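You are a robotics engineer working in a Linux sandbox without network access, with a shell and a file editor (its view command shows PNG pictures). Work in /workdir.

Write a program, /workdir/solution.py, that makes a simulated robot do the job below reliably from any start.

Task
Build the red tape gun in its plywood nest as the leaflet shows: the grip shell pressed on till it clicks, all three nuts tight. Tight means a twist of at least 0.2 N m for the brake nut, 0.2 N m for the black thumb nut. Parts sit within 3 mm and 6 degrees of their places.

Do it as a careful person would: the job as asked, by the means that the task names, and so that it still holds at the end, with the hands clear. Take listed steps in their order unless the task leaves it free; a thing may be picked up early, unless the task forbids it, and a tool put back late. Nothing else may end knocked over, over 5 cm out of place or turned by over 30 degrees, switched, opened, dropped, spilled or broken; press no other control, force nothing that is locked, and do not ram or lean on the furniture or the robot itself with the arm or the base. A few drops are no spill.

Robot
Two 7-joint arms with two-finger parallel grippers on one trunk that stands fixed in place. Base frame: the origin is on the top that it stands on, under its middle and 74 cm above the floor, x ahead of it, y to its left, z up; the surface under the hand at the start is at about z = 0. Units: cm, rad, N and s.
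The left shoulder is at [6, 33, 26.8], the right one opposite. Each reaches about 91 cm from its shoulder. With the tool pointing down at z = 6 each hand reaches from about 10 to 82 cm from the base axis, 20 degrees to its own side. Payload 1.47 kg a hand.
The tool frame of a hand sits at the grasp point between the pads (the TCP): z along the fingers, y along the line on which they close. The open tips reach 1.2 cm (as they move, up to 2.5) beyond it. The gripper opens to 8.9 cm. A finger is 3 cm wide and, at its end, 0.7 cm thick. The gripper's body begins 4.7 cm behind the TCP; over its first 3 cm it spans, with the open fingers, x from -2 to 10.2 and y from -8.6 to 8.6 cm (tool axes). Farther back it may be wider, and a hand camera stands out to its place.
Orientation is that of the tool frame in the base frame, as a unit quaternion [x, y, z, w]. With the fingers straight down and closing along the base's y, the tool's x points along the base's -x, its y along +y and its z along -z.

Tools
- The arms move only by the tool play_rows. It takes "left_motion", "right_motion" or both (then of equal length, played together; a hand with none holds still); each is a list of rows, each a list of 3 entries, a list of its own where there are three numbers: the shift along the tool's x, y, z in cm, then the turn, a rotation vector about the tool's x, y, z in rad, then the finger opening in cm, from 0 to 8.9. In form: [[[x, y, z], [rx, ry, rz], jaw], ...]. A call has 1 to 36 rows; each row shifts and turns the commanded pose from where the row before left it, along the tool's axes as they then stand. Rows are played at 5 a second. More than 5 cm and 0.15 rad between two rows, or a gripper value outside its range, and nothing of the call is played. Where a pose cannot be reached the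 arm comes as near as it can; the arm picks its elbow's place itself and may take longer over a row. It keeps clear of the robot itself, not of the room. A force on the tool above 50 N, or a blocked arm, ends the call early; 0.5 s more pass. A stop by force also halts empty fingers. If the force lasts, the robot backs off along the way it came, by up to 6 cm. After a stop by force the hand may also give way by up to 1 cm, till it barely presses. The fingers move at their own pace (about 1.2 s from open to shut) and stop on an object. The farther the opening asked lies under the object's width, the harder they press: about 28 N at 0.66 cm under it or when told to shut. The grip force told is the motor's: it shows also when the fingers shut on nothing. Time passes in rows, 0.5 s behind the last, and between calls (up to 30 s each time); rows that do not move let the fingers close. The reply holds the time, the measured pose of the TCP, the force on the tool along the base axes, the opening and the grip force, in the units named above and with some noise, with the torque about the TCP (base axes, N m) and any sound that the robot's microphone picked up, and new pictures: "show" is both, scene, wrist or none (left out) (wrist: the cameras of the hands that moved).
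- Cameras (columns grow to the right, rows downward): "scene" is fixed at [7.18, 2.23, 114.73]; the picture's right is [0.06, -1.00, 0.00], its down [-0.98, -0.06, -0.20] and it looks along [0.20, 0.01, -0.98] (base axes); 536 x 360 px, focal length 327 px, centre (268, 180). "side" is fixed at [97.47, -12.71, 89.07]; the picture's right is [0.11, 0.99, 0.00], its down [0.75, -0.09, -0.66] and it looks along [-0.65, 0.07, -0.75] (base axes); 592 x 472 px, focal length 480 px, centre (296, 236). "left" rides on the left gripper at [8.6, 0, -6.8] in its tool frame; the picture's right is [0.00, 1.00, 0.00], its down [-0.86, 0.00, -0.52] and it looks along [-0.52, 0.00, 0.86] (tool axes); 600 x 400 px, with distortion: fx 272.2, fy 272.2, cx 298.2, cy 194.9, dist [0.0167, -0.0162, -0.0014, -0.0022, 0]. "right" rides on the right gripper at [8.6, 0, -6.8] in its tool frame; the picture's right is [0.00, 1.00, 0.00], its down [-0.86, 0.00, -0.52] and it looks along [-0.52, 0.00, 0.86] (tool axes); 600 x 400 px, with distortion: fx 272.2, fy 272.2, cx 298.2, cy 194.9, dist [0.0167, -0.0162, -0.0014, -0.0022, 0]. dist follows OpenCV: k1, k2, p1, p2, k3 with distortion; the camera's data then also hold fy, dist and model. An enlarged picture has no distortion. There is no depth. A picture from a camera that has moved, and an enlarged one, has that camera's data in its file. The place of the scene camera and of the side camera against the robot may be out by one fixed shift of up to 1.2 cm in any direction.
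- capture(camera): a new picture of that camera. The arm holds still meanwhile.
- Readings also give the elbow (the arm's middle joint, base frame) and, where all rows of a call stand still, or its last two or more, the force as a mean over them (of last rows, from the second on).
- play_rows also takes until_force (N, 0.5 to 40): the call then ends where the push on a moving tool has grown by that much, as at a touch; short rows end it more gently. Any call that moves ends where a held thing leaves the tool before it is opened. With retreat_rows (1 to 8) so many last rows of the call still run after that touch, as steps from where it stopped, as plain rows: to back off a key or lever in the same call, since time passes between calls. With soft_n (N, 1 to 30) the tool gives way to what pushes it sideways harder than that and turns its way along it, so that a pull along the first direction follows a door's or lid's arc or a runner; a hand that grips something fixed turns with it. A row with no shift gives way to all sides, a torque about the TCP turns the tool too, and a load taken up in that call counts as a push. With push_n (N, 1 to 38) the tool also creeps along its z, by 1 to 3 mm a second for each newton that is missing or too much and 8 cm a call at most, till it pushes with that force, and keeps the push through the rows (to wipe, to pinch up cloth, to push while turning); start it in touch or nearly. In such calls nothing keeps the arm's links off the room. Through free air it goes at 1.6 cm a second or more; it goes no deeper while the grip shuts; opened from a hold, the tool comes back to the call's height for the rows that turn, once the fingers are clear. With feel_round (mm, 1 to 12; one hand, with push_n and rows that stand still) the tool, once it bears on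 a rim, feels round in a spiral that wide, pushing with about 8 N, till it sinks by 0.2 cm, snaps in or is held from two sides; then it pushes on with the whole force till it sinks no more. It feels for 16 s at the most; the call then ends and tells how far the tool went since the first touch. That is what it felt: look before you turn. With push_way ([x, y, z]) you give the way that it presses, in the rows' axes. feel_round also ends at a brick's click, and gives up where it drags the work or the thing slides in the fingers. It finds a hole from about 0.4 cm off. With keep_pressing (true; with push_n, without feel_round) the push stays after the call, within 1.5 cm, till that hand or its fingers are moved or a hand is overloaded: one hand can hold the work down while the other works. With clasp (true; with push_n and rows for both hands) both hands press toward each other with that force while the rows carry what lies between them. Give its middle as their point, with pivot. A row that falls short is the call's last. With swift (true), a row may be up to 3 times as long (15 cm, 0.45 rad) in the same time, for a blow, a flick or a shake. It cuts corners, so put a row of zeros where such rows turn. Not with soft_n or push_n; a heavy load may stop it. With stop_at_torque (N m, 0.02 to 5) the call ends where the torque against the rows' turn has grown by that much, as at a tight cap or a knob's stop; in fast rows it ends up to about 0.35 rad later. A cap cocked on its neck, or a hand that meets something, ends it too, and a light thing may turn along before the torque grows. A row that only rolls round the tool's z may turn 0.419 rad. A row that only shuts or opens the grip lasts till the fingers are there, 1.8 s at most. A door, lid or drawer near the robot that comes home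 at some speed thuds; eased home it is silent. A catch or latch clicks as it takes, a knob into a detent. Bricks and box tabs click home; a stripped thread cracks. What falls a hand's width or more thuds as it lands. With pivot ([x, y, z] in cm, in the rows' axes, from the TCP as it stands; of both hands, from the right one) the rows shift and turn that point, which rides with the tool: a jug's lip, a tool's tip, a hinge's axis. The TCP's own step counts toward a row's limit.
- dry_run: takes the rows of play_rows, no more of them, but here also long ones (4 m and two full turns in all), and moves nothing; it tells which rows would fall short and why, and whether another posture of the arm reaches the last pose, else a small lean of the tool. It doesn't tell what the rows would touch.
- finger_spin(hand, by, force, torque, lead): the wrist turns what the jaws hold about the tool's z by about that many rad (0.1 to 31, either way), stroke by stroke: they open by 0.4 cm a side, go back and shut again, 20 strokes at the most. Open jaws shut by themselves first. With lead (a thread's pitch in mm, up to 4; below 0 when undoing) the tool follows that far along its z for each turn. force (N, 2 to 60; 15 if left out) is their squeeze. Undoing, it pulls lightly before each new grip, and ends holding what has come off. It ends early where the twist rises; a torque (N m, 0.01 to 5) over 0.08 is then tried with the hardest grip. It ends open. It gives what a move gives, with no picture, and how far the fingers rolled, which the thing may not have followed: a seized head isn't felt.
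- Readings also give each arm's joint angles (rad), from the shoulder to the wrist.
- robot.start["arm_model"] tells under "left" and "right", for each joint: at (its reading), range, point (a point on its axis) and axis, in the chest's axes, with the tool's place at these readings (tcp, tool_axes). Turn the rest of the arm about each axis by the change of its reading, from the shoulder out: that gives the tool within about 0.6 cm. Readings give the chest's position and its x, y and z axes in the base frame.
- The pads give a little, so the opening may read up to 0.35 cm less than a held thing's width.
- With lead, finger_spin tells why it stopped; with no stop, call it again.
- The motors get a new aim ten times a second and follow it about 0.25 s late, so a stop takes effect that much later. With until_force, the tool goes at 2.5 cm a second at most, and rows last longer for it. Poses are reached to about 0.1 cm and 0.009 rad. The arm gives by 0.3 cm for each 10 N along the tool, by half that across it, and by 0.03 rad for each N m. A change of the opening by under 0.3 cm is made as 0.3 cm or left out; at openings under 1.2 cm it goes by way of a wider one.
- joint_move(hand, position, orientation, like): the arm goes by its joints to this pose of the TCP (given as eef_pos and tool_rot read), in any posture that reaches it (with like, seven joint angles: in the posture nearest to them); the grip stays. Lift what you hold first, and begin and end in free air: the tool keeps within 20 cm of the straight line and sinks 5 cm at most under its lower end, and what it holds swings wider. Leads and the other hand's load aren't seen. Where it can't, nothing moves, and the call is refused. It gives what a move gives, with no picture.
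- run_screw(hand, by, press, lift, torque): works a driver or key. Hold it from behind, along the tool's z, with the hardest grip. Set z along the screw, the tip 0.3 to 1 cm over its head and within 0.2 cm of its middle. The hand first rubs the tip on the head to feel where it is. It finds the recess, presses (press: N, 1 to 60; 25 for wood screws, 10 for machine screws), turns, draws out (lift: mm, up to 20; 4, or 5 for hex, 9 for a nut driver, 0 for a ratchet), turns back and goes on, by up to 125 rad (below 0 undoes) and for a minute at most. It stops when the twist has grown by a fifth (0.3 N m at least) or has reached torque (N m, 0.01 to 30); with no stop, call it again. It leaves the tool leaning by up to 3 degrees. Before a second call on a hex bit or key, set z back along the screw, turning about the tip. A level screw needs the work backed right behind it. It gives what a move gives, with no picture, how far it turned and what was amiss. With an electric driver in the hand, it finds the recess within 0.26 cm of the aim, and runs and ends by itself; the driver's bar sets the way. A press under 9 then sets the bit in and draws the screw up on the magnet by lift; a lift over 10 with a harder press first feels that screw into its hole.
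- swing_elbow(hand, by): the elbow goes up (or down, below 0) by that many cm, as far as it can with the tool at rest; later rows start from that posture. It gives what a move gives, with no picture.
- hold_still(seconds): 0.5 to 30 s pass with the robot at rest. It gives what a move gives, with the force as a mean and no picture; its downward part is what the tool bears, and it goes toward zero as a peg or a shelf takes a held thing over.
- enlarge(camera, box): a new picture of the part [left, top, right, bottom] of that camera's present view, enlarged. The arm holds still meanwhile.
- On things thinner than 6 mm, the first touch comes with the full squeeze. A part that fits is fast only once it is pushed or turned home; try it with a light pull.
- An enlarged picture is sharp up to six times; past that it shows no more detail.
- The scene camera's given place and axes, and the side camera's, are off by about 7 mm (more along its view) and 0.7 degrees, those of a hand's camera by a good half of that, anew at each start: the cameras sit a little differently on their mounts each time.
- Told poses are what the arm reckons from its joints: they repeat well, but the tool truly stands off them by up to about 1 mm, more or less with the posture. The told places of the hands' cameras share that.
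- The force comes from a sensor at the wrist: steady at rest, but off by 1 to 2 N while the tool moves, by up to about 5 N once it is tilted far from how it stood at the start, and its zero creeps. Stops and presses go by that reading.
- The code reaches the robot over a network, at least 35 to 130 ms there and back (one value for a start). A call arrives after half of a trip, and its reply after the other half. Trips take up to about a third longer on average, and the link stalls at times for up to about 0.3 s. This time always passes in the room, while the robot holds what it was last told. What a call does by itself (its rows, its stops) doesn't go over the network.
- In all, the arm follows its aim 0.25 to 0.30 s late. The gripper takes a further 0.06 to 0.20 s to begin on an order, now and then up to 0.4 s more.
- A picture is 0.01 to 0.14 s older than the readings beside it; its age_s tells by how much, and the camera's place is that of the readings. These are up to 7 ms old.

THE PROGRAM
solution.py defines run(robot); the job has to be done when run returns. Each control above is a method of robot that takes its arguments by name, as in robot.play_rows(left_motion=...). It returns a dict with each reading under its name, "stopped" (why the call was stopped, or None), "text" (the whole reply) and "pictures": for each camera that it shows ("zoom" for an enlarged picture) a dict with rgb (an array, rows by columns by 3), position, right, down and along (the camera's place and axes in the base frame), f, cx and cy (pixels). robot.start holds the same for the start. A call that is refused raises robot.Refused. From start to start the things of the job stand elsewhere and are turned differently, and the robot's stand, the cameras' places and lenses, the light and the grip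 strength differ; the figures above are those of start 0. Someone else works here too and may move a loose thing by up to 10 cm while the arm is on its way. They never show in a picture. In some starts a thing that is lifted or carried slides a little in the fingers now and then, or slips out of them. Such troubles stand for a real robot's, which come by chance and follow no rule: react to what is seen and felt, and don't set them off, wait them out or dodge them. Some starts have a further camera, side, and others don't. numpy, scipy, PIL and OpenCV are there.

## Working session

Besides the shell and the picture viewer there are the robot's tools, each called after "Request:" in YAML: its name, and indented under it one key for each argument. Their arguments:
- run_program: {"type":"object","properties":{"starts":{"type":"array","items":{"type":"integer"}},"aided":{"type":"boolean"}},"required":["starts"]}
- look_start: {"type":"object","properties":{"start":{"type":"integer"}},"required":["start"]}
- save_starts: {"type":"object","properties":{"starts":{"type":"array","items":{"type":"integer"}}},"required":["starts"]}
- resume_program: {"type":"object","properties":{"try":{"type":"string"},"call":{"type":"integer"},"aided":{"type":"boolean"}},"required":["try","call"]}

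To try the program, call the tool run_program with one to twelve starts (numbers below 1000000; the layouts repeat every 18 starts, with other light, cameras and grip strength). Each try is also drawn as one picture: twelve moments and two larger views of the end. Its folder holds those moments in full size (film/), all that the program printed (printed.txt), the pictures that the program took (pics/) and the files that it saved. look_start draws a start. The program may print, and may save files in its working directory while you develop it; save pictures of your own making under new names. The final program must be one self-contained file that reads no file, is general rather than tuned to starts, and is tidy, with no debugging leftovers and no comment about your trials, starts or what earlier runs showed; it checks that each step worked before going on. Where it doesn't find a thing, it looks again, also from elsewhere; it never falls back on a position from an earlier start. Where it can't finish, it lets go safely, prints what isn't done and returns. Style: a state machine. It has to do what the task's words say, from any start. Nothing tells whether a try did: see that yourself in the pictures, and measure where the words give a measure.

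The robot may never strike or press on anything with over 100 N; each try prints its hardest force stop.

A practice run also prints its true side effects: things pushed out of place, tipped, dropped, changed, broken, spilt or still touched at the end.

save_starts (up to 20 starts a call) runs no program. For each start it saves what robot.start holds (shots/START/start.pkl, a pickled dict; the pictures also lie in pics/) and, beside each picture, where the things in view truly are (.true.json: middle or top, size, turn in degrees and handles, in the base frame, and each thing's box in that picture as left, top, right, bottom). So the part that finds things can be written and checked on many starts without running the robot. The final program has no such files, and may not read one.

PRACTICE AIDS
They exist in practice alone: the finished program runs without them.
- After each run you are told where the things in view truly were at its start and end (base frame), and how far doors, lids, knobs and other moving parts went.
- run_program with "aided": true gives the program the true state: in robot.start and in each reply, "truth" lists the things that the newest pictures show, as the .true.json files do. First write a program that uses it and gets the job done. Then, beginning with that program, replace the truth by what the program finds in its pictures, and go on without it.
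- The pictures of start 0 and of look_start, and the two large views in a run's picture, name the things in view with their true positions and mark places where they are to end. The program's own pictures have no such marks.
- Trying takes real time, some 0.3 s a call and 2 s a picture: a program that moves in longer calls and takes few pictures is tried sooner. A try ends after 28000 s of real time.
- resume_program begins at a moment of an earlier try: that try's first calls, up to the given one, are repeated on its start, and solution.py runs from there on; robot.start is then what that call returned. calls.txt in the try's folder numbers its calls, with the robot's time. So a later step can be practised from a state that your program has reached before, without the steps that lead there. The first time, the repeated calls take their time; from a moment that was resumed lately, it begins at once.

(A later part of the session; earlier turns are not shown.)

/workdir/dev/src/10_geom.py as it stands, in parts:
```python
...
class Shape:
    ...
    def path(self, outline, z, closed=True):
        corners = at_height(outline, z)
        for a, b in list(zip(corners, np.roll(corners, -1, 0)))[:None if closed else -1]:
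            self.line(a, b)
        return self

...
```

View /workdir/runs/049_start128/film.png

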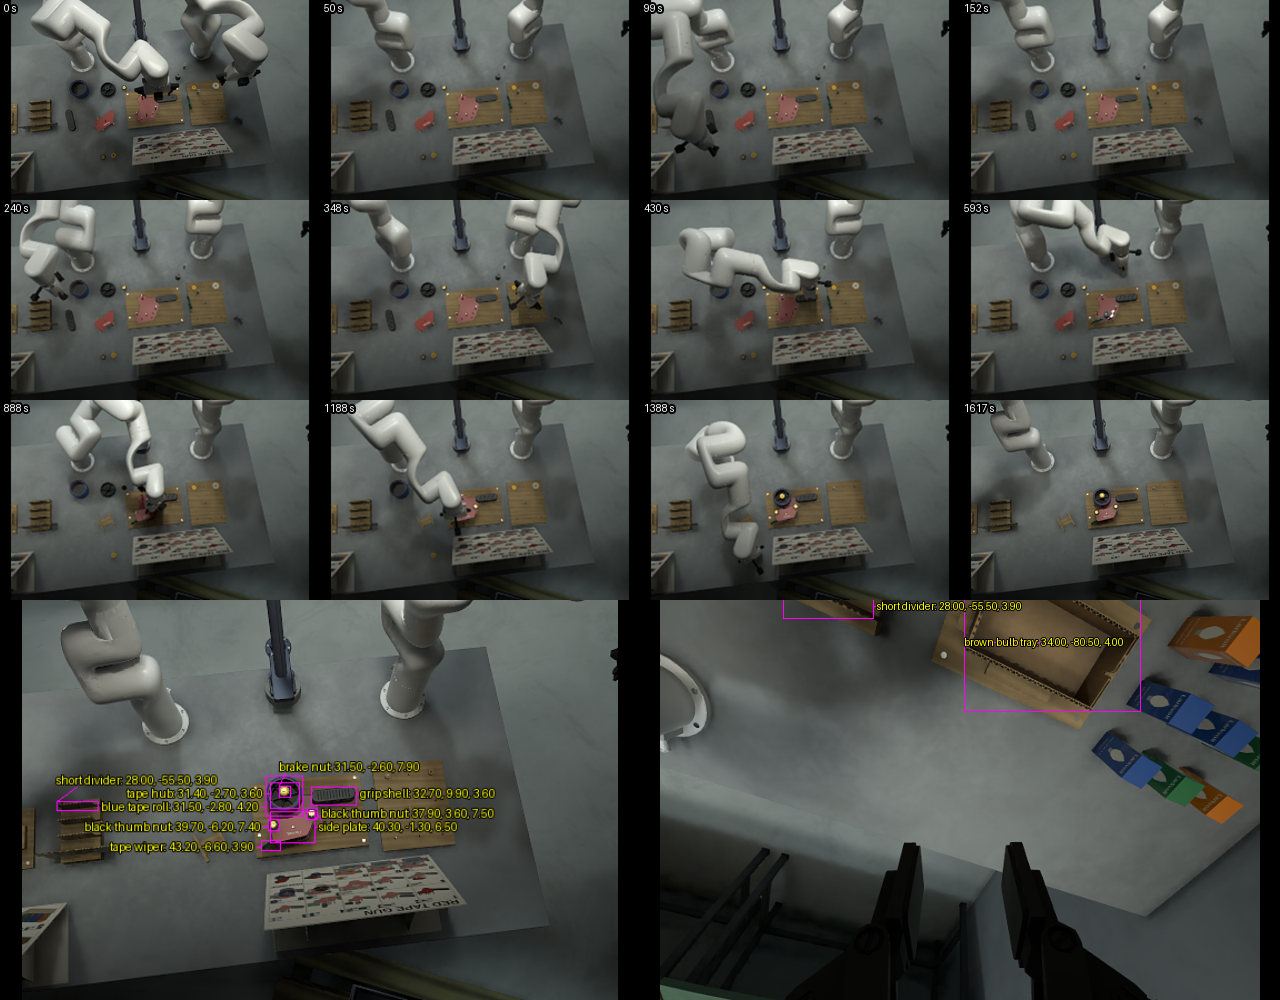

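View /workdir/runs/049_start150/film.png

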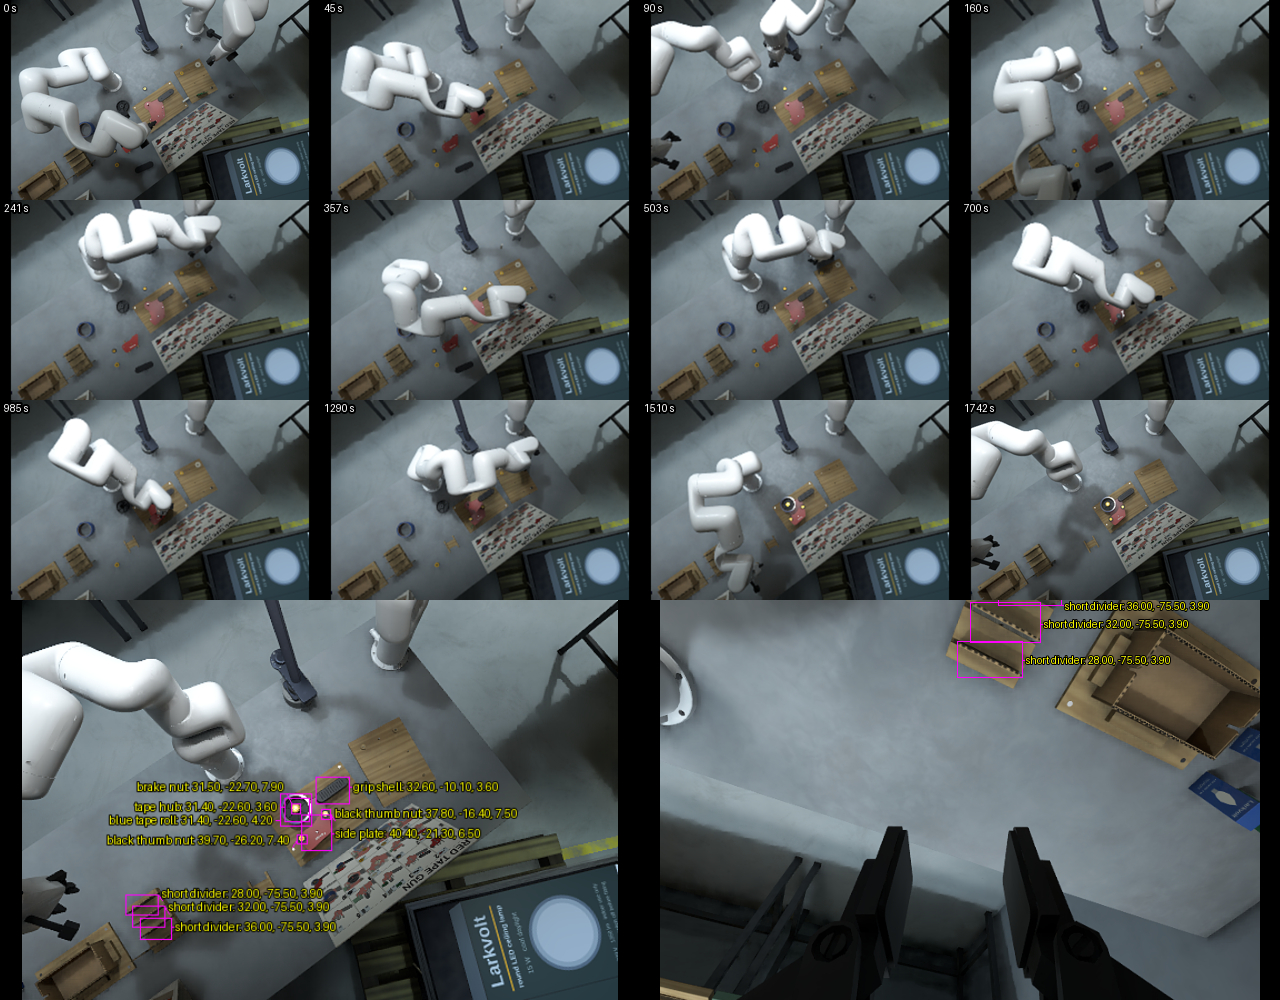

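```bash
cd /workdir; python - <<'E'
import glob, json, os, numpy as np
from PIL import Image, ImageDraw
for n,seat in ((128,(39.5,-1.0,4.0)),(150,(39.5,-21.0,4.0))):
    fs=sorted(glob.glob(f'runs/049_start{n}/pics/*_zoom.png'))
    N=len(fs)
    sel=fs[int(N*.36):int(N*.66)]
    W=Image.new('RGB',(1600,200*((len(sel)+7)//8)))
    for i,f in enumerate(sel):
        im=Image.open(f).convert('RGB'); im.thumbnail((200,200))
        ImageDraw.Draw(im).text((3,3),os.path.basename(f)[:3],fill=(255,255,0))
        W.paste(im,((i%8)*200,(i//8)*200))
    W.save(f'/tmp/mid{n}.png'); print(n,N,len(sel))
E
```

```text
128 193 58
150 201 60
```

View /tmp/mid128.png

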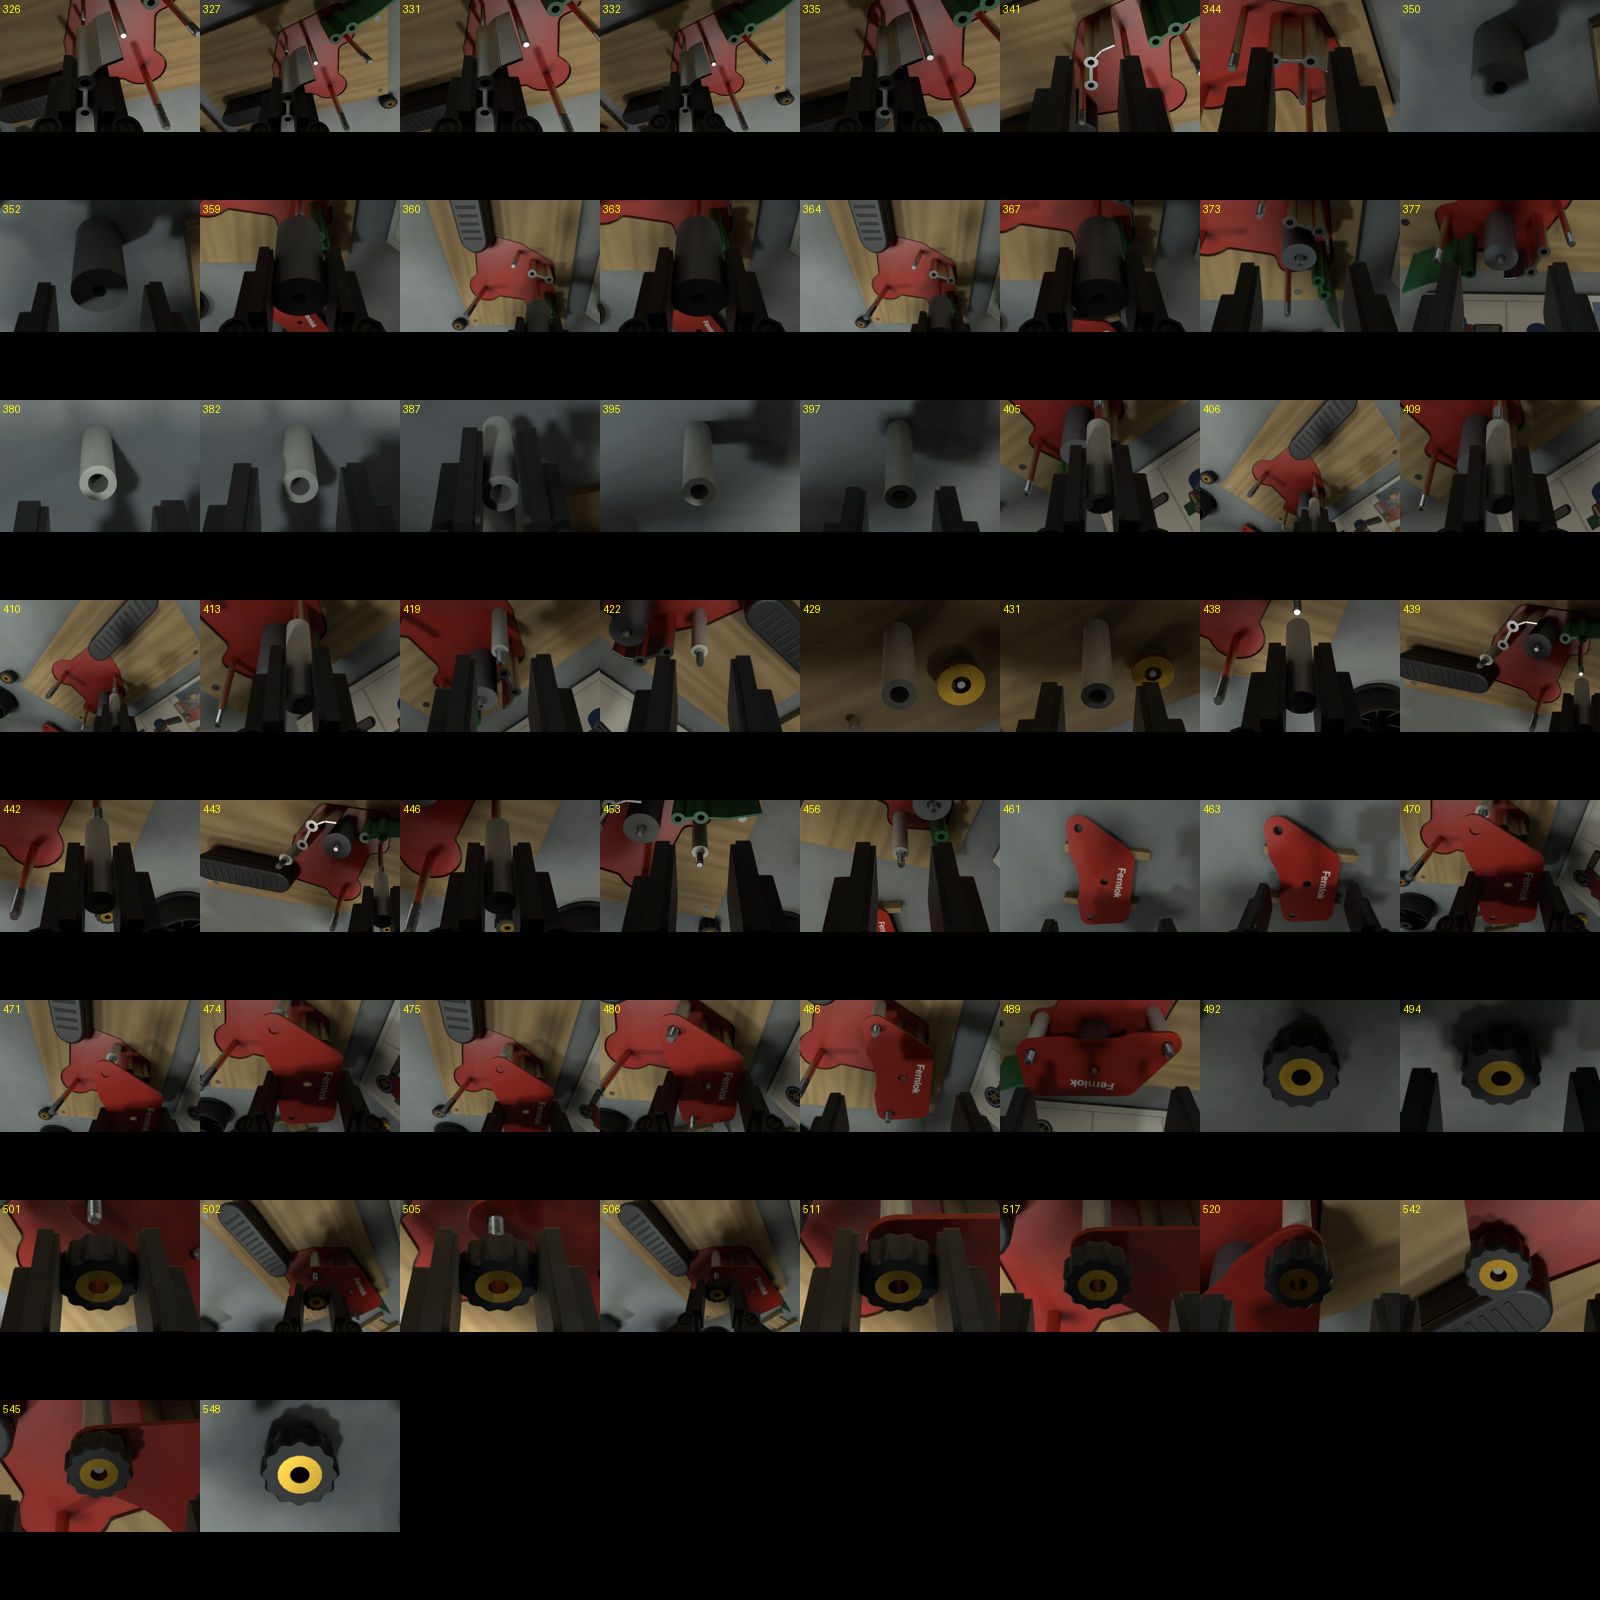

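View /tmp/mid150.png

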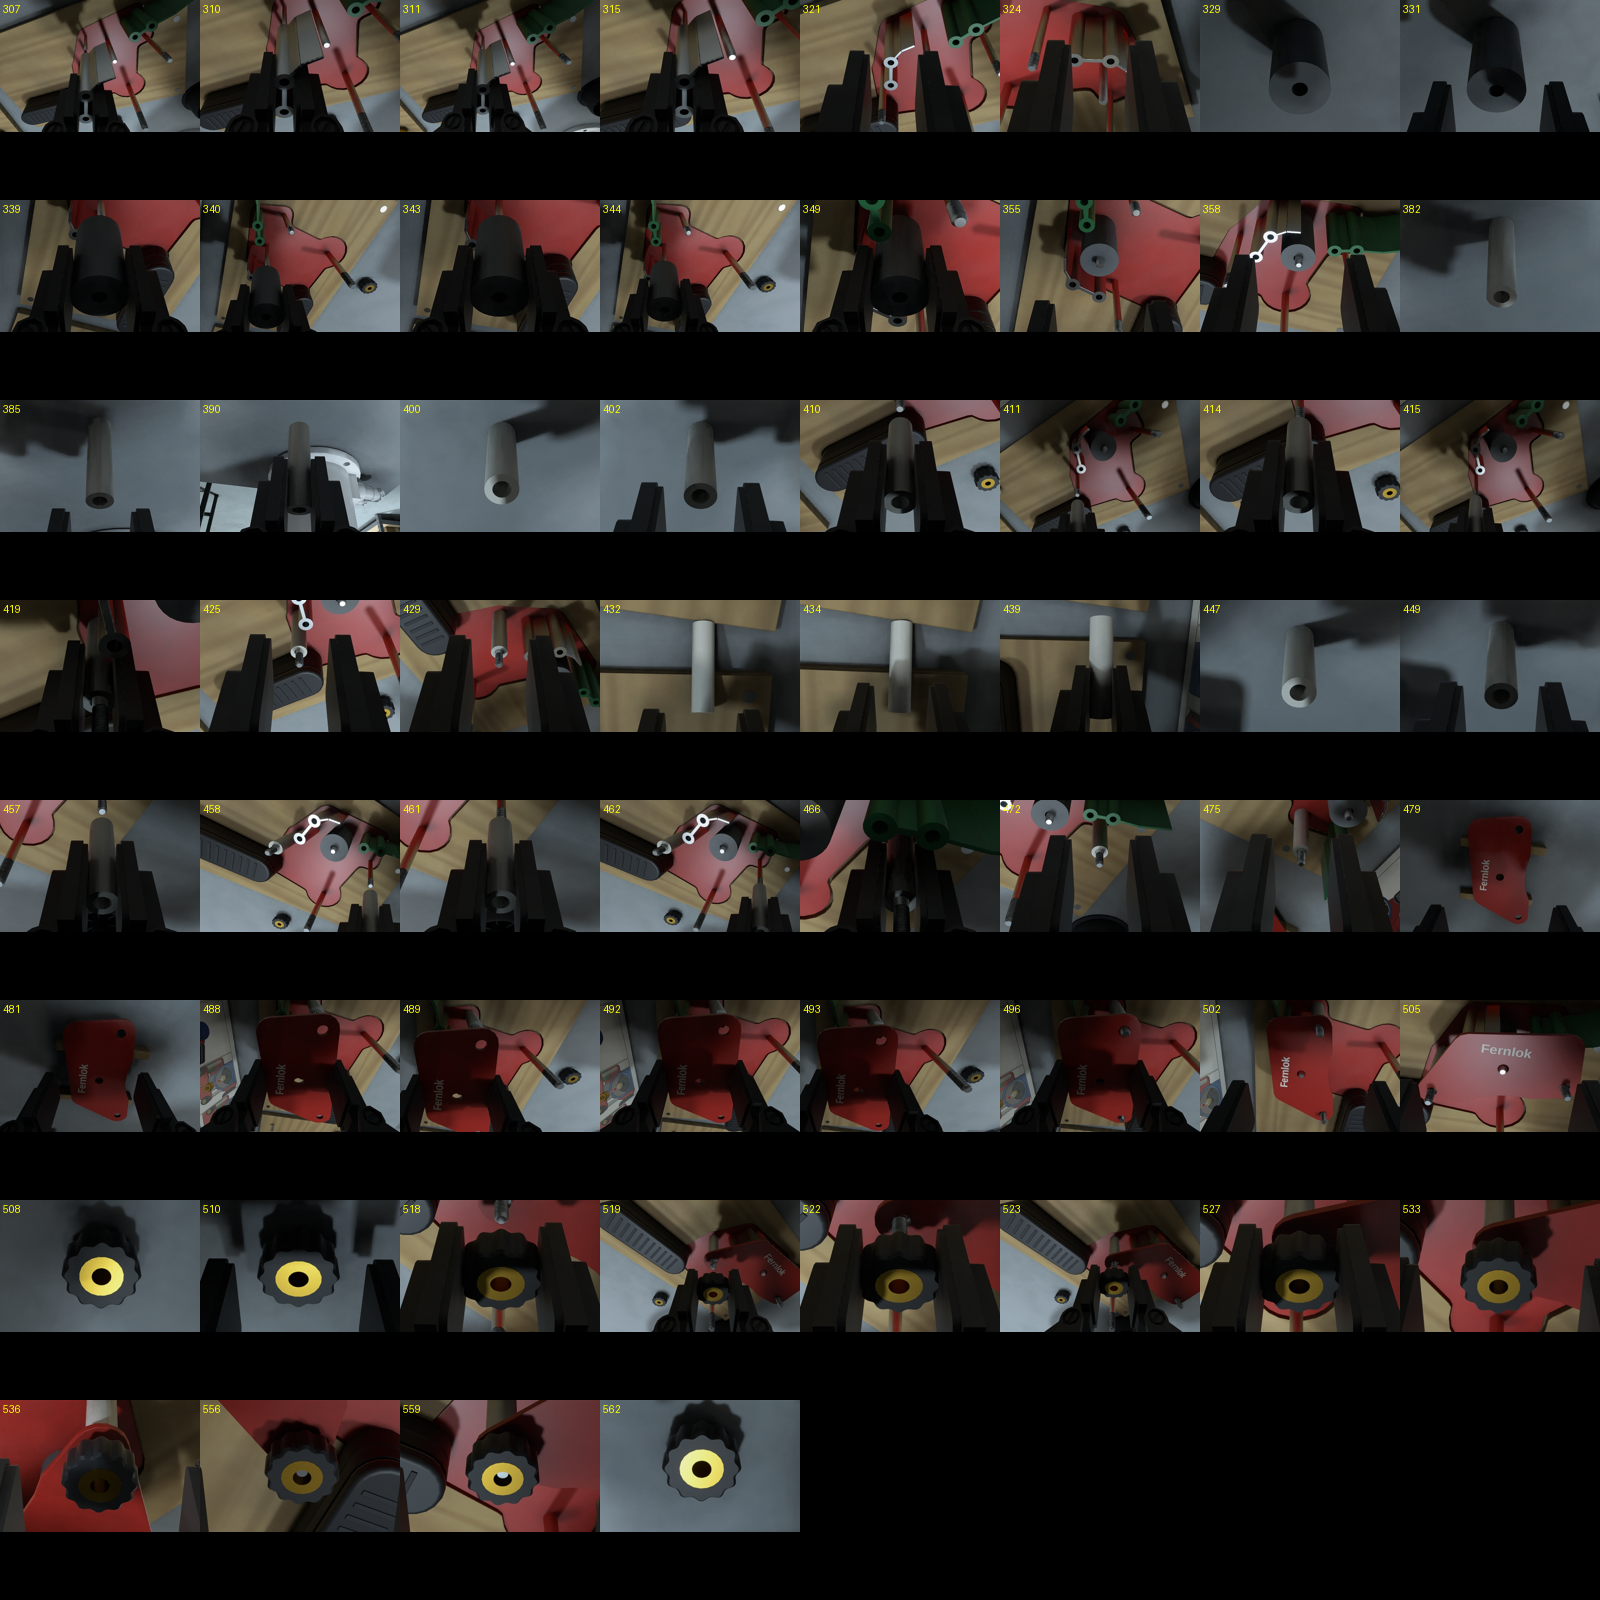

